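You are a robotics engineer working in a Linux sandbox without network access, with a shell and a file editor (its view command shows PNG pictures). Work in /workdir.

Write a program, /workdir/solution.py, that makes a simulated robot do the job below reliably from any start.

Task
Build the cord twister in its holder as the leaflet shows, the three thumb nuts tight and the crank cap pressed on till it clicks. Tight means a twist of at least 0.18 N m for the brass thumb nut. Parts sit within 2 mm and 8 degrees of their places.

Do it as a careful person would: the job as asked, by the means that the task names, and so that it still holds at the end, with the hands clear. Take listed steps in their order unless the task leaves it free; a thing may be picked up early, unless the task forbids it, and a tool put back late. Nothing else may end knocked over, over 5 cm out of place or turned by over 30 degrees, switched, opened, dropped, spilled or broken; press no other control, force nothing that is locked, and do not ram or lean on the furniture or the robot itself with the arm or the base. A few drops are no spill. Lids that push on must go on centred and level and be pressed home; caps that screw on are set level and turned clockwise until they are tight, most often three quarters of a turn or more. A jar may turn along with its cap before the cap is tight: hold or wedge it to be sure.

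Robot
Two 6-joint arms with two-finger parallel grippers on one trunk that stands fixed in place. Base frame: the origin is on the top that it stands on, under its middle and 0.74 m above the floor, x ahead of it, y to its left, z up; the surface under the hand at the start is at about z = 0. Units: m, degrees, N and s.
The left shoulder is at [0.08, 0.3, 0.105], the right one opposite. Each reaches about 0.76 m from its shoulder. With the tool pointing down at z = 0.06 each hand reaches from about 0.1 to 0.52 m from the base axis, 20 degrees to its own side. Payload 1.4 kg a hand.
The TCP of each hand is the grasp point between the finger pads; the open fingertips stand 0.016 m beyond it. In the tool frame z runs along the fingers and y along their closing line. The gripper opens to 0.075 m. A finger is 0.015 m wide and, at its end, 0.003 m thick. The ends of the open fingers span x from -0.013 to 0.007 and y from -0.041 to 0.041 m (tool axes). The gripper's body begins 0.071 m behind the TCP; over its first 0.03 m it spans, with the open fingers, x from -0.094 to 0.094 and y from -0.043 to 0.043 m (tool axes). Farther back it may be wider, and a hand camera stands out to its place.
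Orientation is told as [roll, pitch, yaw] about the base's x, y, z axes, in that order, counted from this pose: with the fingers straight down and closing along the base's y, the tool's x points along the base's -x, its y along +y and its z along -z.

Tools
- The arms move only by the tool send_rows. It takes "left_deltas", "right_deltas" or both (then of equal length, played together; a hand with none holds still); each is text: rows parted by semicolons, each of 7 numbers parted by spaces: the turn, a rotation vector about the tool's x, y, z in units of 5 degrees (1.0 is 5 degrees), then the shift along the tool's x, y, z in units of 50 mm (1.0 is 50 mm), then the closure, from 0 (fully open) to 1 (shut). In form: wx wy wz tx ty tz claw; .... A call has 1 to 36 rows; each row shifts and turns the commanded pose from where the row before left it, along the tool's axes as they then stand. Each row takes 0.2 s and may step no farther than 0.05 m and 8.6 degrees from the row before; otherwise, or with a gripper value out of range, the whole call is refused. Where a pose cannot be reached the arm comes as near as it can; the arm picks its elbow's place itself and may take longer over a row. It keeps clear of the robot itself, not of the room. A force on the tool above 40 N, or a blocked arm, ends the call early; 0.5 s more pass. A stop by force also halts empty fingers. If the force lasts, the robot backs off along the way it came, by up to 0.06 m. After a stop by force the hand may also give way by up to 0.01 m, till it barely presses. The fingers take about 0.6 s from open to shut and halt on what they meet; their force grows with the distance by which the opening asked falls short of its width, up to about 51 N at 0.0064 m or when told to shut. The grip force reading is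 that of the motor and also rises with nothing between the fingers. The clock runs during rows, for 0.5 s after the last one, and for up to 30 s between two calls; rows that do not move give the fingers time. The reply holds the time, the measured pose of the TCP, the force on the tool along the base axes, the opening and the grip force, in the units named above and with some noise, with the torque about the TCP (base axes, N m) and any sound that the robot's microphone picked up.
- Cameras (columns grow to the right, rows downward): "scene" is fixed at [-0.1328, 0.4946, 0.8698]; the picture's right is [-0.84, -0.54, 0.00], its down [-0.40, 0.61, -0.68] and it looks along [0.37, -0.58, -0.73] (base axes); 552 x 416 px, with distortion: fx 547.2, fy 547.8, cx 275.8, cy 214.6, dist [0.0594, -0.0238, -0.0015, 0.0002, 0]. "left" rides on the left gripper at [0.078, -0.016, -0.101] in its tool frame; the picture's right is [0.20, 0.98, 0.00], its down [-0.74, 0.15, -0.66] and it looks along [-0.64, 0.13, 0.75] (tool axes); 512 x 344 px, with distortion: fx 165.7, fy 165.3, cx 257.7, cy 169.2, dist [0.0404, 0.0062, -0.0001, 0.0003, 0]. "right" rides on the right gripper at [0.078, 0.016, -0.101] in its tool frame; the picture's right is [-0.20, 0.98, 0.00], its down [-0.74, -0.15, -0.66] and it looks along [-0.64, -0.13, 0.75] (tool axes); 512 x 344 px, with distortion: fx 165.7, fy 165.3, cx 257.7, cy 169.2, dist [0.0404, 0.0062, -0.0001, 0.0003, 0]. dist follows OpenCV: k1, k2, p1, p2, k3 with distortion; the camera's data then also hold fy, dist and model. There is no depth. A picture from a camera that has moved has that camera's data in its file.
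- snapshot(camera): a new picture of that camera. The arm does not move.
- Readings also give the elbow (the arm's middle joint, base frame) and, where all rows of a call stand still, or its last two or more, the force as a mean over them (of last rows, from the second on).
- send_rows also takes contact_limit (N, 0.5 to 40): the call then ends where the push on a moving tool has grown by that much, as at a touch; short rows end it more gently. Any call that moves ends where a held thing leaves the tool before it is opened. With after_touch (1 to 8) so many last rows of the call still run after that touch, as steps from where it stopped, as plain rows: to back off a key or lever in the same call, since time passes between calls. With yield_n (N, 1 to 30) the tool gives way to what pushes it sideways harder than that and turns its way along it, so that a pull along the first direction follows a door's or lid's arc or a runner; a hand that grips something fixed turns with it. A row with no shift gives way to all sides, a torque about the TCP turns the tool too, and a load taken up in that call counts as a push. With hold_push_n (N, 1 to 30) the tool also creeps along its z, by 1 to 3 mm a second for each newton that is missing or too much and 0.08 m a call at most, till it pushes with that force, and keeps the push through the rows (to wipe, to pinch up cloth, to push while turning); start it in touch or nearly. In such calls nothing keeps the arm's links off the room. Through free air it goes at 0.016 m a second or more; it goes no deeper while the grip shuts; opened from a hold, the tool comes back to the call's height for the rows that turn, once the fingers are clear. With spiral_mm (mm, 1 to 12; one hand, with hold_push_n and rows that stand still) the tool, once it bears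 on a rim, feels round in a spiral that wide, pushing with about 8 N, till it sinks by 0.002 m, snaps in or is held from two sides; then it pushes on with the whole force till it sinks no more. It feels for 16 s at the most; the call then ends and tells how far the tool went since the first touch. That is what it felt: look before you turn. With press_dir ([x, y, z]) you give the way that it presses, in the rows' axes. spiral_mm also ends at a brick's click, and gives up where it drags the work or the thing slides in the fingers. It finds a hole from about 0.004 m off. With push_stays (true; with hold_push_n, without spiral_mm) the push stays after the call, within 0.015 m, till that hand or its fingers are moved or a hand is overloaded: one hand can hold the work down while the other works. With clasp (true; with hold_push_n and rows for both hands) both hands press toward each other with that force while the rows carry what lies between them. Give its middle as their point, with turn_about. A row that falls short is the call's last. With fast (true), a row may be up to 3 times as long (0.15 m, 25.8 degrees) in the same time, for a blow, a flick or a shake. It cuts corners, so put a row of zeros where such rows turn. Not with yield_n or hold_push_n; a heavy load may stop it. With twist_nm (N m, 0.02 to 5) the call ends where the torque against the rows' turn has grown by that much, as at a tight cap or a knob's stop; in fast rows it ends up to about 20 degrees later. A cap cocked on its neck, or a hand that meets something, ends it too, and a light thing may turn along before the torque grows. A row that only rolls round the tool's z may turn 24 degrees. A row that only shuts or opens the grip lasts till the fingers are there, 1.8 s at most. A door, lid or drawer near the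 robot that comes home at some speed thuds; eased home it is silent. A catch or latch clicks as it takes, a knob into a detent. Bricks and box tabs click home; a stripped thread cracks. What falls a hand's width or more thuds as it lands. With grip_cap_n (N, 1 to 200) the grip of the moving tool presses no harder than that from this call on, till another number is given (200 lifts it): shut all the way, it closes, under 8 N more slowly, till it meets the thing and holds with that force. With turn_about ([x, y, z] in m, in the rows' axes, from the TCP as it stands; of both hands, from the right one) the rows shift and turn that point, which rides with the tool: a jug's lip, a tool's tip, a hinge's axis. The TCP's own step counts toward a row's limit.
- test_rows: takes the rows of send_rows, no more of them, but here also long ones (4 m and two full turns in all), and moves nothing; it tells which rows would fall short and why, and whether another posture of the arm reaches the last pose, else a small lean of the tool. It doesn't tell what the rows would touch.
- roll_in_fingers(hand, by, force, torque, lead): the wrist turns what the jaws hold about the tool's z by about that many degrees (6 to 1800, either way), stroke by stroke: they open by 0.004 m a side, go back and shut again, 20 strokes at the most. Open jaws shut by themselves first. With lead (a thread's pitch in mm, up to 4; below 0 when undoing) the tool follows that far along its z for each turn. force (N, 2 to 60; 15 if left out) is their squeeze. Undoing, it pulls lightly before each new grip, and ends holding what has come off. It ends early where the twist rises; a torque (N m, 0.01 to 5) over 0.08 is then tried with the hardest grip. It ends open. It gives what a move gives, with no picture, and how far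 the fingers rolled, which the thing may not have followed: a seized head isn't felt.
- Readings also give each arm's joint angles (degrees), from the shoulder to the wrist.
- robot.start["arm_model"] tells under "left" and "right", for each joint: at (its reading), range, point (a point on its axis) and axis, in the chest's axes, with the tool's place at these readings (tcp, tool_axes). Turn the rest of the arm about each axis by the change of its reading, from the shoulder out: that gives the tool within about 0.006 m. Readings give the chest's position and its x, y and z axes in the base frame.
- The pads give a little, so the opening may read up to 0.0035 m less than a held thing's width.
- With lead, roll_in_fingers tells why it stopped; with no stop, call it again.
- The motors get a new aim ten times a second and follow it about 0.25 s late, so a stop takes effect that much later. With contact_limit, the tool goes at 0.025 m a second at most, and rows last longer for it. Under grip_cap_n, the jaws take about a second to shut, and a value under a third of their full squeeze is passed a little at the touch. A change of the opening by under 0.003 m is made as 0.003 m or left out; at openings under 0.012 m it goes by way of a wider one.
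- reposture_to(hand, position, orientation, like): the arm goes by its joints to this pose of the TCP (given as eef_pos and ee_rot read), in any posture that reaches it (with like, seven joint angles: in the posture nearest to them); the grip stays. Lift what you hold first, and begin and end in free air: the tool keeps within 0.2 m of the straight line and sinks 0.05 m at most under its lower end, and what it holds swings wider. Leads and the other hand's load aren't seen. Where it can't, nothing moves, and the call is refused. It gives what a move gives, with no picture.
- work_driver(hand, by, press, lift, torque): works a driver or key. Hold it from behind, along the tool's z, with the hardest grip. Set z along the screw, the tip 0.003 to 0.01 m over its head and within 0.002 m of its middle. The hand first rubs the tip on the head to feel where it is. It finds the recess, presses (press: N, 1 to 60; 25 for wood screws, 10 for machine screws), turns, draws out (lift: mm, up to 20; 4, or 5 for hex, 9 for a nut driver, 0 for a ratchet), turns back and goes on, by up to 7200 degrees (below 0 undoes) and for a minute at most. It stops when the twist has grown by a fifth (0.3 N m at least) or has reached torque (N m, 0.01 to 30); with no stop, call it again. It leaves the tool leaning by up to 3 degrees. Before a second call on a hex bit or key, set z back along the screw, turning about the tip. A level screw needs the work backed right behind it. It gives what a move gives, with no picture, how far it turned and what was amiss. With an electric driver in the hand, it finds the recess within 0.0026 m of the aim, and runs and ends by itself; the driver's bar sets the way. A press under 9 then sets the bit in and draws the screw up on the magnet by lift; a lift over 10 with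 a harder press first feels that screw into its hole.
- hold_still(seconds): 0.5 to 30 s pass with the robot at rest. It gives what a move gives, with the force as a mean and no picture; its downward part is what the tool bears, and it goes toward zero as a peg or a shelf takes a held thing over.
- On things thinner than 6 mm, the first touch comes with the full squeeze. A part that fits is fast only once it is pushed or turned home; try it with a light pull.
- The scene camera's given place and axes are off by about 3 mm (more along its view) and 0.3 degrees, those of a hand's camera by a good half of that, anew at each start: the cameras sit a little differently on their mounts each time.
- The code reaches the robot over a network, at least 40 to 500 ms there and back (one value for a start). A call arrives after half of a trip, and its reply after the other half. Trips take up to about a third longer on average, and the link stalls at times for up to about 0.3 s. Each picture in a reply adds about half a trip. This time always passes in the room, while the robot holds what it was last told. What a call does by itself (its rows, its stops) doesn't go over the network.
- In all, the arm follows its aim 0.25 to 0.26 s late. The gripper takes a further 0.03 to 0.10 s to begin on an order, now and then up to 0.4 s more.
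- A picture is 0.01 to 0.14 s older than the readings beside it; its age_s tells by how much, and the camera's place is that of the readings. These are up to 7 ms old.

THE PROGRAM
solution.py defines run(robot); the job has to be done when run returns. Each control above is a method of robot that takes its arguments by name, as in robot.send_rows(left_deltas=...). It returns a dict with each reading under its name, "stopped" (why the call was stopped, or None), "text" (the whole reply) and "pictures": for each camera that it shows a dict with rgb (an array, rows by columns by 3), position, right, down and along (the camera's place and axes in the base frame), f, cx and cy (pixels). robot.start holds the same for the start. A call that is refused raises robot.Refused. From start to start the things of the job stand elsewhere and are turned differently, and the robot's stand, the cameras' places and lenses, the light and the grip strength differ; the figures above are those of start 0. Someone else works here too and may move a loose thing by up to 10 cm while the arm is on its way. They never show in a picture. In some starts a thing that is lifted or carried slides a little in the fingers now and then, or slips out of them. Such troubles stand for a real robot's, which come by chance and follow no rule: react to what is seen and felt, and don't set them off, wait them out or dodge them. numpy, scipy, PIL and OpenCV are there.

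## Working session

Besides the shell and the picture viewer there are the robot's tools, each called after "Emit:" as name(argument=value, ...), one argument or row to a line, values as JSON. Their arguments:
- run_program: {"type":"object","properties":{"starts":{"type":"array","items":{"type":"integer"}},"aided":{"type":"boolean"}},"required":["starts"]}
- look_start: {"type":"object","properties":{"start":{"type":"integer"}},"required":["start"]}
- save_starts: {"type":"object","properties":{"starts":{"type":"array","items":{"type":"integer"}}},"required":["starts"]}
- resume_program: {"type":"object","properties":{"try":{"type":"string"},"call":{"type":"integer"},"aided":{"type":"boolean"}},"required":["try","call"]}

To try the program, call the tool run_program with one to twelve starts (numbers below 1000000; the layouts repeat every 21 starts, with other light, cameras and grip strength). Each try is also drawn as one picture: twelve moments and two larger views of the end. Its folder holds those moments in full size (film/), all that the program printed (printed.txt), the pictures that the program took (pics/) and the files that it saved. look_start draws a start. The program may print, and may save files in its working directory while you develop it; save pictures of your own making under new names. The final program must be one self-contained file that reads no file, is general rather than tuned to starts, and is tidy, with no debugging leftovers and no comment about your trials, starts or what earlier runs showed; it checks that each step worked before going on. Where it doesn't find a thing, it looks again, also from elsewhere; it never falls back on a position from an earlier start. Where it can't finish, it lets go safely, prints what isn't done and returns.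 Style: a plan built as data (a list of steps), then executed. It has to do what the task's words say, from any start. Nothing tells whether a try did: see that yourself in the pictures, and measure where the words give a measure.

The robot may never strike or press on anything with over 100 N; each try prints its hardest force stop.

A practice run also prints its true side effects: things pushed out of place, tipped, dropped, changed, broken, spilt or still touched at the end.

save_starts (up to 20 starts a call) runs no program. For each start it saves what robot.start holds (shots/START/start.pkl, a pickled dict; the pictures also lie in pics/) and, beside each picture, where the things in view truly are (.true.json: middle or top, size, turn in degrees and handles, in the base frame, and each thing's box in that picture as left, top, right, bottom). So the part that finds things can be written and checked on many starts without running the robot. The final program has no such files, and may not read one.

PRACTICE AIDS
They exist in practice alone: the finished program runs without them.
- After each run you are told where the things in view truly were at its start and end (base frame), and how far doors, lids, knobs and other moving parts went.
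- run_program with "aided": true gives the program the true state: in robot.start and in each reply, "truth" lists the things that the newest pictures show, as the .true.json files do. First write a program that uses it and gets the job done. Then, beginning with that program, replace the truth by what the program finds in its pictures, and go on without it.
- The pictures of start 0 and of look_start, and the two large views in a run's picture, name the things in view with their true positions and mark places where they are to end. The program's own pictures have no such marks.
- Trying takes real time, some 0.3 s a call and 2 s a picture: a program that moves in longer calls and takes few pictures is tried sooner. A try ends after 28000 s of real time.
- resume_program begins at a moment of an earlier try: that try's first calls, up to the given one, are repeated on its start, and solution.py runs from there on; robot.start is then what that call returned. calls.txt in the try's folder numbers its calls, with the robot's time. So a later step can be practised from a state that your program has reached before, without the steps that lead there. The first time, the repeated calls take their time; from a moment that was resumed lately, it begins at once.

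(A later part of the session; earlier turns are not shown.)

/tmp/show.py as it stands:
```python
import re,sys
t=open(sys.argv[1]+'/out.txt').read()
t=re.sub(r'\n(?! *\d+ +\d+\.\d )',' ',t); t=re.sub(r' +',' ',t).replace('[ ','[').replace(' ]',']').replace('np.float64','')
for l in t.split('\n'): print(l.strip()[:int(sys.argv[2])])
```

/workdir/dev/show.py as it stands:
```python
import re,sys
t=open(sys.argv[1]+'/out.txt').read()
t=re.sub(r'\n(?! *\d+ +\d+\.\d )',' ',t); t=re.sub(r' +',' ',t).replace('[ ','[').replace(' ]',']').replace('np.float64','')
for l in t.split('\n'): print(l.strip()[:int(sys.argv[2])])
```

```bash
cd /workdir; cat src/n_work.py
```

```text
# ---------------------------------------------------------------- handling one part

FINE = (2.5, 1.6, 1, 0.7, 0.5)
PRESENT = 0.35
NUT_TURNS, MOST_TURNS = 6.2, 12
TIGHT = 0.31  # as read: the twist asked for, the wrist's friction, and a margin


class Stuck(Trouble):
    """A held part did not go into its seat."""


def realigned(kind, old, new):
    """A part's new frame, spun like the old one if its spin cannot be seen."""
    if not kind.round:
        return new
    if new[:3, 2] @ old[:3, 2] < 0:
        new = new @ pose(TOOL_DOWN, kind.height * UP)
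    return pose(shortest_turn(old[:3, 2], new[:3, 2]) @ old[:3, :3], new[:3, 3])


class Handling:
    """One arm bringing one part to a goal frame. Heights and misses are in mm from that goal."""

    def __init__(self, bench, move):
        self.bench, self.move, self.arm, self.part, self.kind = bench, move, move.arm, move.part, move.part.kind
        self.hand, self.goal = move.hand, move.goal
        self.offset, self.doubt, self.retreat = np.zeros(3), np.eye(3), None

    @property
    def around(self):
        return self.bench.solids(self.part)

    @property
    def frame(self):
        """Where the held part is, by the joints and by what the last picture added to them."""
        return shifted(self.arm.tool, self.offset) @ inverse(self.hand)

    @property
    def holding(self):
        return self.arm.opening > min(self.move.grip.width / 3, 5) * MM

    @property
    def load(self):
        return Cloud(place(inverse(self.hand), self.kind.points))

    @property
    def spin(self):
        """How far the hand is turned from the goal; clockwise it may be over half a turn."""
        return wrap(yaw_of(self.frame) - yaw_of(self.goal) + 2) - 2

    def tool_at(self, height, spin=0.0):
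        return shifted(self.goal @ flat_pose(0, 0, spin) @ self.hand, height * MM * UP)

    def reach(self):
        arm, move = self.arm, self.move
        if arm.opening > move.opening + 2 * MM:
            arm.set_jaws(move.opening)
        self.bench.go(arm, arm.joints(shifted(move.start @ move.hand, move.way_in)))
        if arm.opening < move.opening - 2 * MM:
            arm.set_jaws(move.opening)

    def grasp(self):
        """Goes to the part, makes sure that it is still there, and closes on it."""
        arm, kind, move, part, bench = self.arm, self.kind, self.move, self.part, self.bench
        self.reach()
        view = bench.look(arm)
        doubt = spread((2, 2, 0.3), (0.3, 0.3, 3) if abs(part.frame[2, 2]) > 0.999 else 1.5)
        frame = realigned(kind, move.start, fit_edges(kind, part.frame, [view], self.around, FINE, doubt)[0])
        if not (part.confirmed or part.seated) and colour_overlap(kind, frame[None], [view], self.around)[0] < PRESENT:
            found = bench.inspect(part)
            if found:
                found.confirmed = norm(found.heart - part.heart) < 3 * MM
            raise Trouble(f"a {kind.name} was not seen where it had been")
        pick = frame @ move.hand
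        self.retreat = shifted(pick, move.way_in)
        arm.glide(shifted(pick, 0.25 * move.way_in), 12 * MM)
        arm.settle(pick)
        arm.set_jaws(0, grip_cap_n=200)
        if not -5.5 * MM < arm.opening - move.grip.width * MM < 2.5 * MM:
            raise Trouble(f"the fingers missed a {kind.name}")
        held = inverse(arm.tool) @ frame
        held[:3, :3] = shortest_turn(held[:3, 2], held[:3, 2] * (1, 0, 1)) @ held[:3, :3]
        held[1, 3] -= place(held, np.array([move.grip.x, 0, np.mean(move.grip.z)]) * MM)[1]
        self.hand = inverse(held)

    def take(self):
        self.grasp()
        self.part.seated = self.arm.clicked = False
        self.arm.glide(shifted(self.arm.tool, self.move.way_up), 6 * MM)
        self.arm.held, self.retreat = self.part, None

    def sight(self):
        """A picture from the hand, tied to the paddle if that is in its holder."""
        arm, bench = self.arm, self.bench
        view = bench.look(arm)
        if bench.paddle.seated:
            marks = [part for part in bench.parts if part.seated and part.kind in (COVER, SPACER) and part is not self.part]
            register(view, bench.origin, marks, np.r_[self.around, self.kind.solids(self.frame)])
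            self.offset = (view.pose @ inverse(arm.mount))[:3, 3] - arm.tool[:3, 3]
        return view

    def miss(self, look=True):
        if look:
            self.sight()
        return (self.frame[:3, 3] - self.goal[:3, 3]) / MM

    def measure(self):
        """Finds how the part sits in the fingers; it may have slid there."""
        kind, view, tool = self.kind, self.sight(), shifted(self.arm.tool, self.offset)
        axes, upright = np.kron(np.eye(2), tool[:3, :3]), spread((0, 0, 1.5), (0, 0, 0 if kind.round else 1.5))
        firm, slid = (fit_edges(kind, self.frame, [view], self.around, tolerances, axes @ spread((play, 0.6, play), (0.7, 2.8, 0.7)) @ axes.T + upright)
                      for play, tolerances in ((1, FINE), (4, (6, 4) + FINE)))
        frame, _, doubt = slid if slid[1] > firm[1] + 0.12 else firm
        frame = realigned(kind, self.frame, frame)
        lever = np.c_[np.eye(3), np.cross(np.eye(3), frame[:3, 3] - place(frame, kind.heart)).T] / MM
        self.hand, self.doubt = inverse(frame) @ tool, lever @ doubt @ lever.T
        return view

    def carry(self, rise, strict=True):
        """Brings the part over its goal and measures it there."""
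        arm = self.arm
        self.bench.go(arm, arm.joints(self.tool_at(rise)), self.load)
        if not self.holding:
            raise Trouble(f"a {self.kind.name} has left the fingers")
        self.measure()
        if strict and arm.clearance(np.nan_to_num(arm.joints(self.tool_at(0))), self.around)[0] < -1.5 * MM:
            raise Trouble(f"a {self.kind.name} has slid too far in the fingers")
        arm.trim = 0.8 * (arm.true_pose(arm.told_joints(arm.command))[:3, 3] - arm.tool[:3, 3]) - self.offset

    def hold_aside(self):
        """Holds the part level and high on the arm's own side."""
        arm, draw = self.arm, self.bench.random.uniform
        frames = pose(axis_turn(2, draw(-2, 2, 600)), arm.foot + draw((0.1, -0.35, 0.03), (0.4, 0.35, 0.15), (600, 3)))
        q = arm.joints(frames[arm.sign * (self.goal[1, 3] - frames[:, 1, 3]) > 0.34] @ self.hand)
        q = q[arm.slack(q) > 8 * DEG]
        q = q[arm.clearance(q, self.bench.obstacles(arm), load=self.load) > 25 * MM]
        if not len(q):
            raise Trouble(f"there is no room to hold the {self.kind.name}")
        self.bench.go(arm, q[arm.effort(q).argmin()], self.load)
        self.part.frame = self.frame

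    def hover(self, *heights, look=True):
        """Comes down over the goal in steps, making up for the joints' sag and friction at each."""
        for height in heights:
            self.arm.glide(self.tool_at(height), 4 * MM, rest=1)
            self.arm.trim = self.arm.trim - 0.7 * (self.miss(look) - height * UP) * MM

    def aim(self, height, force=0.0, spin=0.0, aside=(0, 0, 0)):
        return self.arm.aim(shifted(self.tool_at(height, spin), np.multiply(aside, MM)), -force * UP, inverse(self.hand)[:3, 3])

    def press(self, height, force=0.0):
        goal = self.aim(height, force)
        self.arm.move([*between(self.arm.command, goal, 2.5 * MM), goal, goal])

    def arc(self, start, end, height, force, step):
        """The poses that turn the hand about the goal's axis."""
        return [self.aim(height, force, spin) for spin in np.linspace(start, end, 1 + max(1, math.ceil(abs(end - start) / step)))[1:]]

    def sweep(self, start, end, height, force=0.0, step=3 * DEG):
        self.arm.move(self.arc(start, end, height, force, step))

    def stir(self, height, force, size):
        """Rubs the part round on what it has met."""
        ring = [self.aim(height, force, size * DEG * math.sin(1.5 * angle), size * heading(angle)) for angle in np.arange(17) * math.pi / 4]
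        self.arm.move([*between(self.arm.command, ring[0], 2.5 * MM), *ring[1:], *[self.aim(height, force)] * 2])

    def feel_in(self, mouth, taps=20, reach=0.9):
        """Taps the part on the mouth of its seat, each time where it most likely fits, until it sinks in."""
        arm, random = self.arm, self.bench.random
        self.hover(mouth + 8, mouth + 5)
        errors = random.multivariate_normal(np.zeros(3), 1.5 * self.doubt + 0.3 * np.eye(3), 3000)
        weights = np.ones(len(errors))
        for tap in range(taps):
            weights /= weights.sum()
            choices = -errors[random.choice(len(errors), 150, p=weights), :2]
            gaps = choices[:, None] + errors[:, :2]
            aim = np.r_[choices[(np.exp(-dot(gaps, gaps) / 2) @ weights).argmax()], -weights @ errors[:, 2]]
            rows = [self.aim(mouth + height, force, aside=aim) for height, force in
                    ((5, 0), (5, 0), (3.2, 0), (1.6, 0), (0, 0), (-0.6, 0.8), (-1.2, 1.6), (-1.8, 2.5), (-1.8, 2.5))]
            arm.move([*between(arm.command, rows[0], 4 * MM), *rows[1:]])
            miss = self.miss() - mouth * UP
            if miss[2] < aim[2] - 2.5:
                arm.move([self.aim(mouth - depth, 2, aside=(*miss[:2], aim[2])) for depth in (3.5, 5, 6.5, 6.5, 6.5)])
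                miss = self.miss(False) - mouth * UP
                if miss[2] < aim[2] - 5:
                    self.hand = inverse(self.goal) @ shifted(self.tool_at(0), np.r_[miss[:2], aim[2]] * MM)
                    return
            if abs(miss[2] - aim[2]) > 2.5:
                errors = errors * 1.2 - (miss[2] - aim[2]) * UP
            weights *= 1 - 0.85 * ramp(norm((errors + miss)[:, :2]), reach + 0.4, reach - 0.4)
            weights *= (np.exp(-(errors[:, 2] + miss[2]) ** 2) + 0.02) ** (0.2 if tap else 1)
            arm.trim = arm.trim + 0.5 * (aim - miss) * (1, 1, 0) * MM
        raise Stuck(f"a {self.kind.name} did not find its seat")

    def lower(self, end=0.0, force=2.0, step=10.0, steer=0.0):
        """Lowers the part in steps to a height and presses it there, stirring it wherever it sticks."""
        start = self.miss(False)[2]
        for height in np.linspace(start, end, 2 + int(max(start - end, 0) / step))[1:]:
            last = height == end
            self.press(height, force * last)
            for stirs in range(4):
                miss = self.miss(steer > 0 or last)
                self.arm.trim = self.arm.trim - steer * miss * (1, 1, 0) * MM
                if miss[2] < height + (2.5 if last and not stirs else 4):
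                    break
                if stirs == 3:
                    raise Stuck(f"a {self.kind.name} stuck {miss[2]:.0f} mm over its seat")
                self.stir(height, force + stirs, 1 + stirs)

    def withdraw(self, rise):
        if norm(self.miss(False)[:2]) < 20 and self.miss(False)[2] < rise:
            self.arm.glide(shifted(self.arm.tool, (rise - self.miss(False)[2]) * MM * UP), 3 * MM)

    def release(self):
        arm, tool = self.arm, self.arm.tool
        arm.trim = np.zeros(3)
        arm.glide(tool)
        arm.set_jaws(self.move.grip.width * MM + LET_GO)
        arm.held, self.part.frame, self.retreat = None, self.goal, shifted(tool, self.move.way_out)
        arm.glide(self.retreat)
        self.retreat = None

    def confirm(self):
        """Checks by sight that the released part is at its goal."""
        self.hand = inverse(self.goal) @ shifted(self.arm.tool, self.offset)
        view = self.sight()
        frame = fit_edges(self.kind, self.goal, [view], self.around, FINE, spread((0.3, 0.3, 3), 0.5))[0]
        if abs(frame[2, 3] - self.goal[2, 3]) > 4 * MM or colour_overlap(self.kind, frame[None], [view], self.around)[0] < PRESENT:
            raise Trouble(f"a {self.kind.name} was not seen in its seat")
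        self.part.seated = True

    def lay_down(self):
        """Puts the held part on the free spot that is its goal, and sees how it has come to lie."""
        self.carry(RELAY_RISE / MM, False)
        self.hover(6, look=False)
        room = self.arm.clearance(np.nan_to_num(self.arm.joints(self.tool_at(0))), self.around)[0]
        self.arm.glide(self.tool_at(max(-0.5, -room / MM)), 3 * MM, rest=1)
        self.release()
        part, view = self.part, self.bench.look(self.arm)
        frame = fit_edges(self.kind, self.goal, [view], self.around, (4,) + FINE, spread((4, 4, 0.5), (3, 3, 8)))[0]
        found = appraised(self.kind, realigned(self.kind, self.goal, frame), [view], self.around, FINE, spread(0.5, 1))
        part.frame, part.confirmed = realigned(self.kind, self.goal, found.frame), False
        part.inspected = found.score > SURE and norm(part.heart - place(self.goal, self.kind.heart)) < 5 * MM
        part.score = found.score if part.inspected else LIKELY

    def abandon(self):
        """Empties the hand after a trouble, and leaves the part to be looked at again."""
        arm, part, bench = self.arm, self.part, self.bench
        if arm.held:
            arm.set_jaws(0)
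        if arm.held and self.kind is CAP and arm.clicked:
            self.release()
        elif arm.held and self.holding:
            self.withdraw(60 if self.kind in (SPACER, COVER, PINION) else 30)
            bench.failed_grasps.append(self.move.start @ self.move.hand)
            frames = np.concatenate([like_frames(self.kind, frame, 2) for frame in bench.resting_places(part, (0,))])
            holds = Holds(arm, self.kind, frames, self.around, RELAY_RISE, choices=(self.hand[None], np.array([self.move.grip]), np.zeros(1)))
            holds.costs += 4 * (0 not in self.kind.rests) * (frames[:, 2, 2] > 0.99)
            move = best_move(part, [holds], [holds])
            self.goal = move.goal if move else self.move.start
            self.move = replace(self.move, way_out=move.way_out if move else self.move.way_in)
            return self.lay_down()
        elif arm.held:
            arm.held, part.frame = None, self.goal if norm(self.miss(False)[:2]) < 10 else at_rest(self.kind, self.frame, self.around)
            arm.glide(shifted(arm.tool, 10 * MM * UP))
        elif self.retreat is not None:
            bench.failed_grasps.append(self.move.start @ self.move.hand)
            arm.set_jaws(max(self.move.opening, arm.opening + LET_GO))
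            retreat, self.retreat = self.retreat, None
            arm.glide(retreat)
        if not part.seated:
            part.score, part.inspected, part.confirmed = LIKELY, False, False

    # how each kind of part is brought home

    def slip_in(self, seat):
        self.feel_in(seat.mouth)
        self.lower(force=seat.force)

    def slide_in(self, seat):
        """Sets the paddle down nose first, and rocks it up to the holder's front lips and then its handle down into the fork."""
        arm, level = self.arm, self.goal
        nose, (ahead, left) = np.array([34, 0, 50]) * MM, level[:3, :2].T

        def frame(tip, back, aside=0.0, swing=0.0):
            tipped = turned_about(level @ flat_pose(0, 0, swing * DEG), place(level, nose), tip * DEG * left)
            return shifted(tipped, (aside * left - back * ahead) * MM)

        def aim(onward, down, bearing, *stance):
            return arm.aim(frame(*stance) @ self.hand, onward * ahead - down * UP, place(inverse(self.hand), nose * (bearing, 1, 1)))

        self.goal = frame(5.5, 7)
        try:
            self.hover(15, 9, 4, look=False)
        finally:
            self.goal = level
        waves, shares = np.sin(np.arange(1, 37) * math.pi / 6), np.minimum(np.arange(1, 37) / 12, 1)
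        arm.move([aim(0, 2 * share, 1, 5.5, 7, 4 * wave * share) for wave, share in zip(waves[:24], shares)])
        for force in (3, 4.5, 6):
            arm.move([aim(force * share, 1.5, 1, 5.5, 7 - 7 * share, 3 * wave) for wave, share in zip(waves[:24], shares)])
            arm.move([aim(force - 0.5, 3, 1 - 2 * share, 5.5 - 5.5 * share, 0, 0, (3 + force) * wave) for wave, share in zip(waves, shares)])
            arm.move([aim(1, 3, -1, 0, 0, 0, 3 * wave) for wave in waves[:12]] + [aim(0, 2, -1, 0, 0)] * 2)
            if arm.tool[2, 3] < self.tool_at(2.2)[2, 3]:
                return
        raise Stuck("the paddle did not sink into its holder")

    def steer_down(self, seat):
        self.hover(seat.mouth + 10, seat.mouth + 7, seat.mouth + 4)
        self.lower(force=seat.force, step=3.5, steer=0.4)

    def mesh_in(self, seat):
        """Turns the drive gear's teeth to the gaps of the pinions', and tries round about that until it sinks."""
        view, goal = self.sight(), self.goal
        wanted = 7.5 * DEG - self.bench.pinion_phase / 2 + yaw_of(self.bench.origin)
        spin = wrap(wanted - yaw_of(goal) - tooth_phase(DRIVE, self.frame, [view], self.around)[0], 15 * DEG)
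        for tried, offset in enumerate((0, -2, 2, 0, -4, 4, -1, 1, -6, 6)):
            self.goal = shifted(goal @ flat_pose(0, 0, spin + offset * DEG), min(tried, 2) * 0.6 * MM * heading(2.4 * tried))
            self.hover(*(seat.mouth + np.array([14, 10, 6.5, 3])))
            self.press(seat.mouth - 1, 1.5)
            if self.miss()[2] > seat.mouth - 3:
                self.stir(seat.mouth - 1, 2.5, 1.5)
            if self.miss(False)[2] < seat.mouth - 3:
                return self.lower(force=seat.force)
        raise Stuck("the drive gear did not mesh")

    def turn_in(self, seat):
        """Sets the crank on the shaft and turns it to and fro until it drops on the square."""
        arm = self.arm
        self.feel_in(seat.mouth)
        self.lower(11, 2)

        def cost(end):
            tools = np.array([self.tool_at(6, spin) for spin in np.linspace(0, end, 8)])
            return (awkwardness(arm, tools) + tightness(arm.clearance(np.nan_to_num(arm.joints(tools)), self.around) + MM)).max()

        end = min((seat.sweep * DEG, -seat.sweep * DEG), key=cost)
        if cost(end) == np.inf:
            raise Trouble("there is no room to turn the crank")
        height, spin = self.miss(False)[2], 0.0
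        for stage in np.abs((np.arange(1, 31) + 5) % 10 - 5):
            if self.miss(False)[2] < 7:
                break
            self.sweep(spin, end * stage / 5, height, 3)
            spin = end * stage / 5
        self.sweep(spin, 0, self.miss(False)[2], 1, 4 * DEG)
        self.lower(force=seat.force)

    def click_on(self, seat):
        try:
            self.feel_in(seat.mouth, 25, 0.6)
            self.lower(1.5, 3)
        except Stuck:
            if not self.arm.clicked:
                raise
        for force in (6, 9, 13, 17, 21):
            self.press(0, force)
            if self.arm.clicked:
                return self.press(0, force + 2)
        raise Stuck("the cap did not click")

    def screw_down(self, stroke):
        """Runs a nut down its stud with a light grip that slips once it is snug, and tightens it with a firm one."""
        arm, part = self.arm, self.part
        self.reach()
        self.sight()
        self.retreat, arm.trim = self.tool_at(20), -self.offset
        self.hover(8, 3, 0, look=False)
        snug = part.turns > 0
        while part.turns < MOST_TURNS:
            firm, part.turns = snug or part.turns > NUT_TURNS, part.turns + stroke / (2 * math.pi)
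            turning = [] if firm else [*self.arc(0, -stroke, 0, 1, 21 * DEG), self.aim(0, 1, -stroke)]
            arm.move([*self.regrip(), *turning], fast=True, grip_cap_n=46 if firm else 14)
            if not 20 * MM < arm.opening < 30 * MM:
                raise Trouble("the fingers missed a thumb nut")
            if firm and self.tighten(stroke):
                return self.release()
            miss = self.miss(False)
            snug = not firm and norm(miss[:2]) > 4
            arm.trim = arm.trim - 0.3 * (miss[2] + 1) * MM * UP
        raise Unfinished("a thumb nut did not get tight")

    def regrip(self):
        """The steps that let go of a nut, turn the hand back and close it again."""
        return [self.aim(0, 0, self.spin), NUT_OPENING, *self.arc(self.spin, 0, 0, 0, 21 * DEG), self.aim(0), 0.0]

    def tighten(self, stroke):
        """Turns a nut on with a grip that slips before the thread would strip. Tells whether it got tight."""
        twists, spin, start = [], 0.0, self.miss(False)
        while spin < stroke - 4 * DEG:
            spin += (8 if len(twists) > 3 and max(twists[-3:]) < TIGHT / 2 else 4) * DEG
            self.arm.move([self.aim(0, 0, -min(spin, stroke))] * 2)
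            twists.append(self.arm.twist)
            if sum(twist > TIGHT for twist in twists[-6:]) >= 3 or norm(self.miss(False) - start) > 8:
                return True
        return False
```

```bash
cd /workdir; cat src/p_job.py
```

```text
# ---------------------------------------------------------------- the job

@dataclass(frozen=True)
class Seat:
    """Where a part belongs (mm, in the holder's frame), how far over that it first meets its mate, and how it gets home."""

    kind: Kind
    at: tuple
    z: float
    mouth: float
    method: callable
    force: float = 2
    yaws: tuple = tuple(range(0, 360, 15))
    headroom: float = 10
    sweep: float = 0

    @property
    def rise(self):
        return self.mouth + self.headroom

    def frames(self, origin):
        return origin @ pose(axis_turn(2, np.radians(self.yaws)), np.array([*self.at, self.z]) * MM)

    def has(self, part, origin):
        frames = self.frames(origin)
        if part.kind is self.kind and part.kind.either_way_up:
            part.frame = realigned(part.kind, frames[0], part.frame)
        steps = np.abs(difference(part.frame, frames))
        upright = tilt_of(part.frame) < 8 * DEG if part.kind.round else steps[:, 3:].max(1).min() < (2 if part.kind is PADDLE else 8) * DEG
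        return part.kind is self.kind and steps[0, :3].max() < 3.5 * MM and upright


class Job(Bench):
    """The steps of the job. Each one checks its result, and may be begun again after a trouble."""

    def __init__(self, robot):
        super().__init__(robot)
        self.handling, self.lifted, self.pinion_phase = None, None, 0.0

    def begin(self, move):
        self.handling = Handling(self, move)
        return self.handling

    def recover(self):
        if self.handling:
            self.handling.abandon()
        self.handling = None

    def find_parts(self):
        self.search(self.views)
        if self.missing():
            self.search(self.look_around(place(self.origin, (-0.04, 0, 0.03)), 0.15, (50, 75), *[(22, 45)] * 3))

    def find_the_rest(self):
        self.seek(KINDS)

    def make_sure(self, kinds):
        """Looks closely at the loose parts that were seen poorly or lie oddly, and seeks those that are gone."""
        for searches in range(4):
            for part in self.loose():
                odd = np.abs(tilt_of(part.frame) / DEG - np.array(part.kind.rests)).min() > 6
                if part.kind in kinds and part in self.parts and not part.inspected and (odd or part.score < SURE or part.kind is CAP):
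                    self.inspect(part)
            lacking = [kind for kind in kinds if not self.loose(kind)]
            if self.last_seen:
                self.seek_near()
            elif lacking and searches < 3:
                self.seek(lacking)
            else:
                break

    def near_holder(self):
        return [part for part in self.loose() if norm((part.heart - self.origin[:3, 3])[:2]) < 0.12 + part.kind.size]

    def grasp_cost(self, part, *without, extra=(), arms=None):
        """How hard a part is to take, if some others were gone or some more solids were there."""
        things = [other.solids for other in self.parts if other is not part and other not in without]
        return Planner(self, part, np.array(sum(things, [*self.room, *self.supports, *extra])), arms).grasp_cost()

    def locate_paddle(self):
        """Finds the paddle anew after it has been let go, and notes whether it sits in its holder."""
        paddle = self.paddle
        views = self.look_around(paddle.heart, 0.16, (60, 88), (35, 60), (35, 60))
        guesses = paddle.frame, find_paddle(views, 9, 180)[0]
        fits = [fit_edges(PADDLE, guess, views, self.solids(paddle), (6, 4) + FINE, spread(6, 6)) for guess in guesses]
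        paddle.frame = max(fits, key=lambda fit: fit[1])[0]
        step = np.abs(difference(paddle.frame, self.origin))
        if norm(step[:2]) < 3.5 * MM and step[2] < 2 * MM and norm(step[3:5]) < 1.5 * DEG and step[5] < 4 * DEG:
            self.origin = paddle.frame = flat_pose(*paddle.frame[:2, 3], yaw_of(paddle.frame))
            paddle.seated = True

    def paddle_lift(self, arms=None):
        planner = Planner(self, self.paddle, arms=arms)
        return best_move(self.paddle, planner.takes, planner.holds(self.origin[None], PADDLE_SEAT.rise * MM))

    def take_paddle(self, arms=None):
        """Lifts the paddle by its handle, unless a hand holds it already."""
        if self.lifted:
            self.lifted.arm.set_jaws(0)
        if self.lifted and not self.lifted.holding:
            self.lifted.abandon()
            self.lifted = None
        if not self.lifted:
            if not self.paddle.seated:
                self.locate_paddle()
            self.paddle.confirmed, move = True, self.paddle_lift(arms) or self.paddle_lift()
            if not move:
                raise Trouble("the paddle cannot be lifted")
            self.begin(replace(move, way_up=PADDLE_SEAT.rise * MM * UP)).take()
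            self.lifted, self.handling = self.handling, None

    def uncover(self, parts):
        """Has the paddle held aside by the hand that is less needed for some parts."""
        def cost(arm):
            lift = self.paddle_lift([arm])
            return (lift.cost if lift else 99) + sum(self.grasp_cost(part, self.paddle, arms=[self.other(arm)]) for part in parts)

        self.take_paddle(None if self.lifted else [min(self.arms, key=cost)])
        self.lifted.hold_aside()

    def lift_paddle(self):
        """Takes the paddle aside if a part is trapped under it, or may be hidden there."""
        trapped = [part for part in self.near_holder() if self.grasp_cost(part) > max(6, 3 + self.grasp_cost(part, self.paddle))]
        if self.paddle.seated and not self.missing() and not trapped:
            return
        self.uncover(trapped)
        self.parts = [part for part in self.parts if part.score >= LIKELY or part not in self.near_holder()]
        views = self.look_around(place(self.origin, 20 * MM * UP), 0.17, (70, 88), *[(40, 70)] * 3)
        self.search(views)
        for part in self.near_holder():
            found = identify(part.kind.lead.colour, part.heart, views, self.solids(part))
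            if found.score > SURE:
                self.parts.remove(part)
                self.admit(found)

    def clear_holder(self):
        """Moves away the parts that could hardly be taken from beside the finished twister."""
        twister = [*PADDLE.solids(self.origin), post(self.origin, 66, (DECK, 106)), post(self.origin, 8, (DECK, 135))]
        for _ in range(14):
            self.make_sure({part.kind for part in self.near_holder()})
            costs = {part: (self.grasp_cost(part), self.grasp_cost(part, extra=twister)) for part in self.near_holder()}
            hemmed = [part for part, (now, later) in costs.items() if later > max(4, now + 1.5) or (later > 12 and self.lifted)]
            if not hemmed:
                break
            part = min(hemmed, key=lambda part: costs[part][0])
            if self.lifted and costs[part][0] > 12 > 4 + self.grasp_cost(part, self.paddle, arms=[self.lifted.arm]):
                self.replace_paddle()
                self.uncover([part])
            self.move_away(part)

    def replace_paddle(self):
        if self.paddle.seated:
            return
        self.take_paddle()
        self.lifted.withdraw(PADDLE_SEAT.rise)
        self.lifted.carry(PADDLE_SEAT.rise, False)
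        self.lifted.slide_in(PADDLE_SEAT)
        self.lifted.release()
        self.lifted = None
        self.locate_paddle()
        if not self.paddle.seated:
            raise Trouble("the paddle does not sit in its holder")

    def relay(self, move):
        self.begin(move).take()
        self.handling.lay_down()
        self.handling = None

    def move_away(self, part):
        move = Planner(self, part).towards(next(seat for seat in SEATS if seat.kind is part.kind), False)[0]
        if move:
            self.relay(move)
        else:
            self.shove(part)

    def shove(self, part):
        push = Planner(self, part).shove()
        if not push:
            raise Trouble(f"a {part.kind.name} cannot be reached where it lies")
        arm, (above, start, end, away), shift = push
        self.park(arm)
        arm.set_jaws(0)
        self.go(arm, arm.joints(above))
        part.score, part.inspected, part.confirmed = LIKELY, False, False
        try:
            arm.settle(start, 1.5 * MM)
            arm.glide(end, 4 * MM)
            part.frame = shifted(part.frame, shift)
        finally:
            arm.glide(shifted(arm.tool, away[:3, 3] - end[:3, 3]))

    def make_room(self, part):
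        """Takes away a neighbour that hems a part in, or else pushes the part itself."""
        for other in self.loose():
            near = other is not part and norm(other.heart - part.heart) < part.kind.size + other.kind.size + 50 * MM
            if near and self.grasp_cost(part, other) < min(8, self.grasp_cost(part) - 3) and self.grasp_cost(other) < 8:
                return self.move_away(other)
        self.shove(part)

    def fit(self, seat):
        """Brings a loose part of the right kind into a seat, by way of the table if it has to be turned over."""
        for _ in range(6):
            self.make_sure([seat.kind])
            parts = sorted(self.loose(seat.kind), key=lambda part: -part.score)
            if not parts:
                raise Unfinished(f"a {seat.kind.name} was not found")
            for part in parts:
                if seat.has(part, self.origin) and (seat.kind is not CAP or any(arm.clicked for arm in self.arms)):
                    part.frame, part.seated = min(seat.frames(self.origin), key=lambda frame: norm(difference(frame, part.frame))), True
                    return
            plans = (Planner(self, part).towards(seat) for part in parts)
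            move, direct = next((plan for plan in plans if plan[0]), (None, False))
            if not move:
                self.make_room(parts[0])
            elif direct:
                self.begin(move).take()
                return self.bring_home(seat)
            else:
                self.relay(move)
        raise Trouble(f"no good hold was found for a {seat.kind.name}")

    def bring_home(self, seat):
        handling = self.handling
        for tries_left in (1, 0):
            try:
                handling.carry(seat.rise)
                seat.method(handling, seat)
                break
            except Stuck:
                if not tries_left:
                    raise
                handling.withdraw(seat.rise)
        handling.release()
        handling.confirm()
        self.handling = None

    def align_pinions(self):
        """Turns the pinions till their teeth stand alike, so that the drive gear can mesh with all three."""
        pinions = [part for part in self.parts if part.kind is PINION]
        for _ in range(6):
            views = self.look_at(place(self.origin, 77 * MM * UP), 0.12, (78, 90))
            for view in views:
                register(view, self.origin, [], self.solids())
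            if not views:
                continue
            phases = np.array([tooth_phase(PINION, pose(self.origin[:3, :3], part.frame[:3, 3]), views, self.solids(part))[0] for part in pinions])
            middle = min(phases, key=lambda phase: np.abs(wrap(phases - phase, 30 * DEG)).sum())
            offsets = wrap(phases - middle, 30 * DEG)
            if np.ptp(offsets) < 7 * DEG:
                self.pinion_phase = middle + (offsets.max() + offsets.min()) / 2
                return
            worst = np.abs(offsets).argmax()
            self.spin(pinions[worst], np.delete(offsets, worst).mean() - offsets[worst])
        raise Trouble("the pinions' teeth could not be aligned")

    def spin(self, part, angle):
        planner = Planner(self, part)
        for holds in planner.takes:
            holds.costs += awkwardness(holds.arm, holds.frames @ flat_pose(0, 0, 1.5 * angle) @ holds.hands[:, None])
            holds.costs[holds.grips != part.kind.grips[1]] = np.inf
        move = planner.pick_up()
        if not move:
            raise Trouble(f"a {part.kind.name} cannot be turned")
        handling = self.begin(move)
        handling.grasp()
        first = handling.spin
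        handling.sweep(0, angle, 0)
        handling.sweep(angle, 2 * angle + first - handling.spin, 0)
        handling.release()
        self.handling = None

    def fit_drive(self, seat):
        self.make_sure([DRIVE])
        if all(norm((part.heart - self.origin[:3, 3])[:2]) > DECK_RADIUS * MM for part in self.loose(DRIVE)):
            self.align_pinions()
        self.fit(seat)

    def tighten(self, seat):
        frame = seat.frames(self.origin)[0]
        part = min((part for part in self.parts if part.kind is NUT), key=lambda part: norm(part.heart - frame[:3, 3]))
        part.frame = frame
        move, stroke = max((widest_stroke(arm, part, self.solids(part)) for arm in self.arms), key=lambda choice: choice[1])
        if stroke < 60 * DEG:
            raise Unfinished("there is no room to turn a thumb nut")
        self.begin(move).screw_down(stroke)
        self.handling.confirm()
        self.handling = None

    def stand_clear(self):
        for arm in self.arms:
            self.park(arm)

    def give_up(self):
        """Puts down what the hands hold and takes them away, as far as that can be done."""
        for action in (self.recover, self.recover, *[self.replace_paddle] * bool(self.lifted), self.stand_clear):
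            with contextlib.suppress(Trouble, Unfinished, ValueError):
                action()


@dataclass(frozen=True)
class Step:
    name: str
    action: callable
    seat: Seat = None


PADDLE_SEAT = Seat(PADDLE, (0, 0), 0, 9, Handling.slide_in, yaws=(0,), headroom=16)
BUSH_SEATS = [Seat(BUSH, tuple(at), 51, 8, Handling.slip_in, force=8) for at in BUSH_HOLES]
PINION_SEATS = [Seat(PINION, tuple(at), 31.5, 36, Handling.slip_in, yaws=tuple(range(0, 360, 30))) for at in BUSH_HOLES]
DRIVE_SEAT = Seat(DRIVE, (0, 0), 51, 9, Handling.mesh_in, force=3, headroom=23)
SPACER_SEATS = [Seat(SPACER, tuple(at), DECK, 47, Handling.slip_in) for at in STUDS]
COVER_SEAT = Seat(COVER, (0, 0), 87, 44, Handling.steer_down, force=3, yaws=(0, 120, 240), headroom=12)
NUT_STARTS = [Seat(NUT, tuple(at), 97.5, 8.5, Handling.slip_in) for at in STUDS]
NUT_SEATS = [replace(seat, z=92) for seat in NUT_STARTS]
CRANK_SEAT = Seat(CRANK, (0, 0), 110, 21, Handling.turn_in, force=4, yaws=(-90,), headroom=12, sweep=100)
CAP_SEAT = Seat(CAP, (0, 0), 122, 9, Handling.click_on)
SEATS = (*BUSH_SEATS, *PINION_SEATS, DRIVE_SEAT, *SPACER_SEATS, COVER_SEAT, *NUT_STARTS, CRANK_SEAT, CAP_SEAT)

PLAN = (
    Step("survey the table", Job.survey),
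    Step("find the parts", Job.find_parts),
    Step("lift the paddle off parts under it", Job.lift_paddle),
    Step("clear the holder", Job.clear_holder),
    Step("paddle in its holder", Job.replace_paddle),
    Step("find the other parts", Job.find_the_rest),
    *(Step(f"bush {k + 1}", Job.fit, seat) for k, seat in enumerate(BUSH_SEATS)),
    *(Step(f"pinion {k + 1}", Job.fit, seat) for k, seat in enumerate(PINION_SEATS)),
    Step("drive gear", Job.fit_drive, DRIVE_SEAT),
    *(Step(f"spacer {k + 1}", Job.fit, seat) for k, seat in enumerate(SPACER_SEATS)),
    Step("cover", Job.fit, COVER_SEAT),
    *(Step(f"thumb nut {k + 1} on its stud", Job.fit, seat) for k, seat in enumerate(NUT_STARTS)),
    *(Step(f"thumb nut {k + 1} tight", Job.tighten, seat) for k, seat in enumerate(NUT_SEATS)),
    Step("crank", Job.fit, CRANK_SEAT),
    Step("crank cap", Job.fit, CAP_SEAT),
    Step("hands clear", Job.stand_clear),
)
TRIES = 8


def carry_out(job, step):
    for _ in range(TRIES):
        try:
            job.recover()
            return step.action(job, step.seat) if step.seat else step.action(job)
        except (Trouble, ValueError) as trouble:
            print(f"{step.name}: {trouble}")
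    raise Unfinished("it went wrong too often")


def run(robot):
    job = Job(robot)
    for done, step in enumerate(PLAN):
        try:
            carry_out(job, step)
        except Unfinished as reason:
            job.give_up()
            print(f"Stopped at '{step.name}': {reason}. Not done: " + ", ".join(left.name for left in PLAN[done:-1]) + ".")
            return
    print("The cord twister is built.")
```

```bash
cd /workdir; for s in 89 95 88 90 101 85 96 94 97 93; do echo == $s; python dev/show.py runs/045_start$s 200 | grep -iE "trouble|unfinished|error|Traceback|stuck" | head -14; python dev/show.py runs/045_start$s 100 | tail -2; done
```

```text
== 89
157 404.7 TROUBLE clear the holder: a brass thumb nut was not seen where it had been
863 1576.2 STEP s25 hands clear cpu189
864 1580.0 END True cpu189 rss257
== 95
841 1498.2 TROUBLE thumb nut 2 tight: the fingers missed a thumb nut
843 1501.1 TROUBLE thumb nut 2 tight: the right arm was out of reach
885 1557.0 TROUBLE thumb nut 2 tight: the fingers missed a thumb nut
887 1560.0 TROUBLE thumb nut 2 tight: the right arm was out of reach
888 1562.7 TROUBLE thumb nut 2 tight: the right arm was out of reach
1057 1883.0 STEP s25 hands clear cpu215
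1058 1889.4 END True cpu215 rss257
== 88
291 622.9 TROUBLE pinion 1: a pinion spindle was not seen in its seat
602 1120.4 TROUBLE thumb nut 2 on its stud: a brass thumb nut was not seen in its seat
851 1736.3 STEP s25 hands clear cpu157
852 1740.1 END True cpu158 rss253
== 90
882 1699.2 STEP s25 hands clear cpu215
883 1705.8 END True cpu215 rss255
== 101
173 471.4 TROUBLE clear the holder: a crank cap was not seen where it had been
916 1902.8 STEP s25 hands clear cpu248
917 1909.5 END True cpu248 rss262
== 85
292 660.2 TROUBLE pinion 2: a pinion spindle has slid too far in the fingers
864 1788.0 STEP s25 hands clear cpu200
865 1794.7 END True cpu201 rss307
== 96
415 798.2 TROUBLE drive gear: the fingers missed a drive gear
492 932.1 TROUBLE spacer 1: a spacer was not seen in its seat
560 1102.0 TROUBLE spacer 1: a spacer stuck 27 mm over its seat
628 1238.9 TROUBLE spacer 1: a spacer stuck 27 mm over its seat
678 1330.8 TROUBLE spacer 1: a spacer stuck 26 mm over its seat
680 1335.9 TROUBLE spacer 1: no clear way for the right arm
728 1422.7 TROUBLE spacer 1: a spacer stuck 27 mm over its seat
777 1509.4 TROUBLE spacer 1: a spacer stuck 26 mm over its seat
825 1595.2 TROUBLE spacer 1: a spacer stuck 26 mm over its seat
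825 1595.2 FAILED it went wrong too often
825 1595.2 END False cpu225 rss288
== 94
798 1487.8 STEP s25 hands clear cpu153
799 1494.0 END True cpu153 rss234
== 97
285 712.1 TROUBLE bush 2: a brass bush was not seen where it had been
953 1884.0 STEP s25 hands clear cpu260
954 1890.4 END True cpu261 rss253
== 93
397 844.9 TROUBLE spacer 2: a spacer was not seen where it had been
695 1442.3 TROUBLE thumb nut 2 tight: the right arm was stopped in row 2 (right hand): the held thing left the tool
732 1508.2 TROUBLE thumb nut 3 tight: a brass thumb nut was not seen in its seat
901 1827.5 STEP s25 hands clear cpu170
902 1832.4 END True cpu170 rss250
```

```bash
cd /workdir; cat dev/full.py; for s in 93; do python dev/show.py runs/045_start$s 400 | grep -E "tighten|screw_down|tight" | head -40; done
```

```text
"dev harness: runs the plan with logs and saved states"
import sys;sys.path.insert(0,'/workdir/dev')
from off2 import *
import io,functools,resource
np.set_printoptions(precision=1,suppress=True,linewidth=250)
KN={k.name:k for k in KINDS+(PADDLE,RACK,TRAY)}
class P(pickle.Pickler):
    def persistent_id(s,o):
        if isinstance(o,Kind): return o.name
        if isinstance(o,Rec): return 'robot'
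def save(o,path): P(open(path,'wb')).dump(o)
def restore(path,r=None):
    class U(pickle.Unpickler):
        def persistent_load(s,n): return r if n=='robot' else KN[n]
    return U(open(path,'rb')).load()
def slim(j,path,**more):
    V=j.views; j.views=[]; save(dict(job=j,**more),path); j.views=V
sn=lambda k:k.name.split()[-1] if k is not PINION and k is not DRIVE else k.name.split()[0]
ln=lambda T:np.degrees(np.arccos(-T[2,2]))
G={}
class Stop(Exception): pass
def loc(p): return np.rint(place(inverse(G['job'].origin),p)/MM).astype(int)
def nearest_truth(kind,F):
    j,r=G['job'],G['r']; M=true_frame(j.origin); c=place(F,(kind.points.min(0)+kind.points.max(0))/2)
    T=[t for t in r.truth or [] if KIND.get(t['name'],PADDLE if 'paddle' in t['name'] and 'holder' not in t['name'] else None) is kind and 'centre' in t]
    if not T: return ''
    t=min(T,key=lambda t:norm(place(M,t['centre'])-c)); return 'T%s t%s'%((c-place(M,t['centre']))/MM,t.get('tilt'))
def desc(p): return '%s%s t%d s%.2f'%(sn(p.kind),loc(p.heart),tilt_of(p.frame)/DEG,p.score)
def hook(cls,name,after=None,before=None):
    f=getattr(cls,name)
    @functools.wraps(f)
    def g(s,*a,**k):
        x=before(s,*a,**k) if before else None; t=time.process_time(); o=f(s,*a,**k)
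        if after: after(s,o,x,time.process_time()-t,*a,**k)
        return o
    setattr(cls,name,g)
def install(r):
    log=r.log; G['r']=r; G['pics']=[]; G['overlap']=[0]
    hook(Bench,'look',lambda s,v,x,t,a:(setattr(v,'call',r.n),setattr(v,'truth',r.truth),G['pics'].append({k:y for k,y in v.__dict__.items() if k not in('rgb','arm','open')}|dict(side=a.side,opening=a.opening,held=a.held and a.held.kind.name)),G.__setitem__('view',v)))
    hook(Bench,'inspect',lambda s,o,x,t,p,*a,**k:log('inspect',x,'->',o and desc(o),o and nearest_truth(o.kind,o.frame),'%.0fs'%t),lambda s,p,*a:desc(p))
    hook(Bench,'search',lambda s,o,x,t,V:log('search',len(V),'%.0fs'%t,'new',[desc(p) for p in s.loose() if p not in x],'missing',[sn(k) for k in s.missing()]),lambda s,V:list(s.parts))
    def mv(m): return m and '%s %s c%.1f g%s o%d %s leans %d %d to %s t%d'%(desc(m.part),m.arm.side,m.cost,m.grip.width,m.opening/MM,np.rint(inverse(m.hand)[:3,3]/MM),ln(m.start@m.hand),ln(m.goal@m.hand),loc(m.goal[:3,3]),tilt_of(m.goal)/DEG)
    hook(Planner,'towards',lambda s,o,x,t,*a:log('PLAN',mv(o[0]) or 'NONE '+desc(s.part),'direct' if o[1] else 'relay','%.0fs'%t))
    hook(Job,'grasp_cost',lambda s,o,x,t,p,*a,**k:o>4 and log('cost',desc(p),len(a),bool(k),'%.1f'%o))
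    hook(Planner,'shove',lambda s,o,x,t:log('SHOVE',desc(s.part),o and (o[0].side,o[2]/MM),'%.0fs'%t))
    hook(Job,'locate_paddle',lambda s,o,x,t:log('PADDLE',s.paddle.seated,difference(s.paddle.frame,x)/U6,[(t['centre'],t['yaw'],t['tilt']) for t in r.truth or [] if t['name']=='twister paddle'],'%.0fs'%t),lambda s:s.origin)
    hook(Handling,'hold_aside',lambda s,o,x,t:log('aside',s.arm.side,loc(s.part.heart),nearest_truth(s.kind,s.frame)))
    co=sol.colour_overlap
    def co2(*a): G['overlap']=o=co(*a); return o
    sol.colour_overlap=co2
    hook(Handling,'grasp',lambda s,o,x,t:log('grasp ov%.2f open%.1f f%.0f'%(G['overlap'][0],s.arm.opening/MM,s.arm.reply[s.arm.side+'_finger_force']),difference(s.frame,s.move.start)[:3]/MM))
    def meas(s,o,x,t):
        log('measure',rot6(s.arm.tool).T@difference(s.frame,shifted(s.arm.tool,s.offset)@inverse(x))/U6,'sd',np.sqrt(np.diag(s.doubt)),'off',s.offset/MM,nearest_truth(s.kind,s.frame),'%.0fs'%t); G['shots'].append(label(draw(o,s.kind,s.frame,size=max(.05,2.4*s.kind.size),out=200),r.n))
    hook(Handling,'measure',meas,lambda s:s.hand)
    hook(Handling,'miss',lambda s,o,x,t,look=True:look and log('  miss',o,nearest_truth(s.kind,s.frame)))
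    hook(Handling,'stir',lambda s,o,x,t,*a:log('  stir',np.array(a),s.miss(False)))
    hook(Handling,'sweep',lambda s,o,x,t,a,b,*c,**k:log('  sweep %d %d'%(a/DEG,b/DEG),'%.1f'%(s.spin/DEG),s.miss(False),'tw',s.arm.twist,'op%.1f'%(s.arm.opening/MM)))
    hook(Handling,'regrip',lambda s,o,x,t:log('  regrip %.1f'%(s.spin/DEG),s.miss(False),'tw',s.arm.twist,'op%.1f'%(s.arm.opening/MM)))
    hook(Handling,'tighten',lambda s,o,x,t,st:log('  tighten',o,'turns%.1f'%s.part.turns,'%.0f'%(s.spin/DEG),[c[3].get(s.arm.side+'_ft_torque',[0]*3)[2] for c in r.calls[x:]]),lambda s,*a:len(r.calls))
    def conf(s):
        try: f0(s)
        finally: log('confirm ov%.2f'%G['overlap'][0],nearest_truth(s.kind,s.goal)); G['shots'].append(label(draw(G['view'],s.kind,s.goal,size=max(.05,2.4*s.kind.size),out=200),r.n))
    f0=Handling.confirm; Handling.confirm=conf
    hook(Handling,'lay_down',lambda s,o,x,t:log('laid',desc(s.part),s.part.inspected,nearest_truth(s.kind,s.part.frame)))
    hook(Job,'bring_home',None,lambda s,seat:(slim(s,'h%d.pkl'%r.n,step=G['step'],call=r.n),log('HOME h%d'%r.n)))
    tp=sol.tooth_phase
    def tp2(k,*a): o=tp(k,*a); log('  phase',sn(k),'%.1f %.2f'%(o[0]/DEG,o[1])); return o
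    sol.tooth_phase=tp2
    oe=sol.open_end
    def oe2(*a): o=oe(*a); log('  open_end %.2f'%o); return o
    sol.open_end=oe2
    def tr(*a):
        log('TROUBLE',*a); G['troubles']=G.get('troubles',0)+1
        if G['troubles']>G.get('most',12): raise Stop('too many troubles')
    sol.print=tr
    def late(s,*a,**k):
        if r.t>G.get('tmax',1e9): raise Stop('too late')
    hook(Arm,'play',None,late)
    G['shots']=[]
def label(im,n): cv2.putText(im,str(n),(2,14),0,.5,(255,0,255),1); return im
def rot6(T): return np.kron(np.eye(2),T[:3,:3])
def pic(run,call,job=None):
    "a View of a run's picture"
    L=pickle.load(open(run+'/pics.pkl','rb')); k=[d['call'] for d in L].index(call); d=L[k]; v=View.__new__(View); v.__dict__.update(d)
    files=sorted(glob.glob(run+'/pics/*.png'),key=lambda f:int(os.path.basename(f).split('_')[0]))
    v.rgb=np.ascontiguousarray(cv2.imread(files[k-len(L)])[...,::-1]); v.open=np.ones(v.rgb.shape[:2],bool)
    job=job or restore(run+'/last.pkl')['job']; v.arm=[a for a in job.arms if a.side==d['side']][0]; p=v.pose; v.pose=v.arm.mount
    cover_up(v,[skin(c,10) for c,_ in hand_pieces(d['opening'],v.arm.sign)[:-2]],4); v.pose=p; return v
def runner(state=None,upto=99,first=None,extra=None,skip=(),tmax=1e9):
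    def run(robot):
        G['tmax']=tmax
        r=Rec(robot); install(r); k0=0; home=False
        if state:
            D=restore('/workdir/runs/'+state,r); job=D['job']; job.__dict__.setdefault('last_seen',[]); k0=D['step']; r.n=D['call']; home=os.path.basename(state)[0]=='h'
            if k0==1: job.views=[thaw(d,sol,{a.side:a for a in job.arms}) for d in pickle.load(open('/workdir/runs/'+os.path.dirname(state)+'/views.pkl','rb'))]
        else: job=Job(r)
        G['job']=job; ok=False
        try:
            if first: first(job,r)
            for k,step in list(enumerate(PLAN))[k0:upto]:
                G['step']=k
                if any(w in step.name for w in skip): continue
                if home:
                    home=False
                    try: job.bring_home(step.seat or PADDLE_SEAT); continue
                    except Trouble as e: r.log('TROUBLE',e)
                r.log('STEP s%d'%k,step.name,'cpu%d'%time.process_time()); slim(job,'s%d.pkl'%k,step=k,call=r.n)
                if k==1: pickle.dump([freeze(v) for v in job.views],open('views.pkl','wb'))
                carry_out(job,step)
            ok=True
            if extra: extra(job,r)
        except Exception as e: r.log('FAILED',traceback.format_exc()[-700:] if not isinstance(e,(Unfinished,Stop)) else e)
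        slim(job,'last.pkl',step=G.get('step',0)+ok,call=r.n); pickle.dump(G['pics'],open('pics.pkl','wb')); pickle.dump(r.calls,open('calls.pkl','wb'))
        if G['shots']: sheet(G['shots'],8,'shots.png')
        r.log('END',ok,'cpu%d'%time.process_time(),'rss%d'%(resource.getrusage(0).ru_maxrss/1e3)); print('ok' if ok else 'FAILED at %s'%PLAN[G.get('step',0)].name)
    return run
593 1178.9 STEP s20 thumb nut 1 tight cpu137
625 1261.0 tighten False turns2.7 -119 [0.04, 0.03, 0.1, 0.07, 0.04, 0.02, 0.03, 0.07, 0.08, 0.08, 0.05, 0.06, 0.06, 0.02, 0.05, 0.07, 0.1]
642 1290.0 tighten True turns3.3 -103 [0.01, 0.04, 0.06, 0.09, 0.04, -0.02, 0.03, 0.04, 0.05, 0.05, 0.03, 0.1, 0.02, 0.03, 0.08]
646 1294.0 STEP s21 thumb nut 2 tight cpu138
689 1429.9 tighten False turns6.3 -150 [0.05, 0.03, 0.05, 0.08, 0.08, 0.0, 0.06, 0.09, 0.13, 0.06, 0.08, 0.12, 0.12, 0.12, 0.12, 0.12, 0.13, 0.13, 0.07, 0.12, 0.13]
695 1442.3 TROUBLE thumb nut 2 tight: the right arm was stopped in row 2 (right hand): the held thing left the tool
706 1459.4 tighten True turns7.1 -10 [0.4, 0.4, 0.34]
710 1463.4 STEP s22 thumb nut 3 tight cpu140
728 1504.0 tighten True turns1.8 -55 [0.08, 0.06, 0.08, 0.07, 0.01, 0.04, 0.12, 0.03, 0.1]
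732 1508.2 TROUBLE thumb nut 3 tight: a brass thumb nut was not seen in its seat
778 1574.6 tighten False turns2.3 -207 [0.09, 0.08, 0.03, 0.09, 0.04, 0.04, 0.06, 0.08, 0.03, 0.07, 0.05, 0.06, 0.05, 0.08, 0.07, 0.09, 0.17, 0.17, 0.16, 0.27, 0.29, 0.31, 0.33, 0.31, 0.26, 0.32, 0.25, 0.21, 0.13, 0.17, 0.18, 0.18, 0.33, 0.2, 0.22, 0.17, 0.16, 0.18, 0.1]
804 1623.6 tighten True turns4.1 -145 [0.02, 0.03, 0.08, 0.04, 0.09, 0.06, 0.08, 0.11, 0.04, 0.05, 0.07, 0.04, 0.01, 0.05, 0.09, 0.03, 0.12, 0.23, 0.27, 0.33, 0.29, 0.39, 0.42]
```

```bash
cd /workdir; for s in 89 95 88 90 101 85 94 97; do echo == $s; python dev/show.py runs/045_start$s 400 | grep -E " tighten " | sed -e 's/0\.//g; s/, / /g' ; done
```

```text
== 89
719 1263.9 tighten True turns6.7 -9 [33 4 39]
752 1372.3 tighten True turns7.0 -29 [21 21 24 29 22 38 4 36]
784 1468.6 tighten True turns7.0 -36 [21 17 09 15 24 28 29 38 41 42]
== 95
829 1472.3 tighten True turns6.7 -9 [37 42 36]
884 1549.8 tighten False turns1.2 -207 [07 11 09 11 08 12 07 08 06 09 06 1 03 02 03 09 08 08 13 08 1 18 24 19 22 21 17 09 18 17 18 14 15 12]
922 1602.1 tighten False turns2.3 -207 [02 02 07 03 03 03 05 04 04 06 07 02 06 04 05 05 08 1 07 09 05 07 06 04 05 07 03 05]
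958 1678.8 tighten True turns7.0 -181 [04 02 05 0 -03 01 04 06 04 06 05 08 06 07 07 04 06 03 08 11 14 18 21 27 29 45 45 42]
986 1775.3 tighten True turns7.0 -21 [18 25 23 34 42 4]
== 88
661 1289.7 tighten True turns6.7 -13 [4 28 37 35]
707 1387.4 tighten False turns4.7 -207 [02 07 01 07 04 06 07 03 06 05 04 05 08 04 06 06 03 07 08 02 03 08 04 05 07 02 08 08]
723 1426.3 tighten True turns7.0 -45 [18 27 32 45 29 27 2 14 2 35 38 58]
753 1531.2 tighten True turns7.3 -33 [2 08 16 21 25 29 33 37 36]
== 90
734 1358.0 tighten False turns5.2 -87 [02 06 07 09 07 04 09 11 1 13 14 16 11 08]
748 1378.2 tighten True turns5.8 -79 [08 11 08 09 08 09 11 04 13 08 14 07]
780 1481.0 tighten True turns7.0 -53 [09 06 04 08 1 04 14 43 44 4]
811 1579.9 tighten True turns7.0 -37 [37 35 26 12 11 14 34 43 35]
== 101
748 1513.5 tighten True turns6.5 -41 [18 23 2 22 14 12 19 26 32 32 45]
795 1644.3 tighten True turns6.7 -82 [21 2 27 29 2 15 09 23 27 28 39 32 31 26 22 13 12 27 39 38 32]
826 1748.5 tighten True turns7.0 -33 [15 1 21 24 38 3 3 38 4]
== 85
711 1425 tighten True turns6.7 -17 [16 29 37 45 35]
739 1525.3 tighten True turns7.0 -13 [25 37 42 38]
769 1627.6 tighten True turns7.0 -29 [07 28 26 24 29 35 39 43]
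== 94
611 1066 tighten True turns7.0 -178 [3 28 13 07 11 09 07 11 06 19 09 14 11 12 17 18 18 22 23 25 25 28 16 13 21 21 22 17 19 19 22 24 21 18 2 43 46 42]
644 1166.2 tighten True turns7.0 -41 [23 27 31 31 26 17 17 12 41 35 44]
671 1264.2 tighten True turns7.3 -23 [18 27 33 34 19 32]
== 97
825 1596.7 tighten True turns6.7 -9 [37 41 48]
858 1694.9 tighten True turns7.0 -40 [21 25 4 4 14 16 13 29 33 43 43]
885 1787.1 tighten True turns7.0 -17 [17 27 44 46 47]
```

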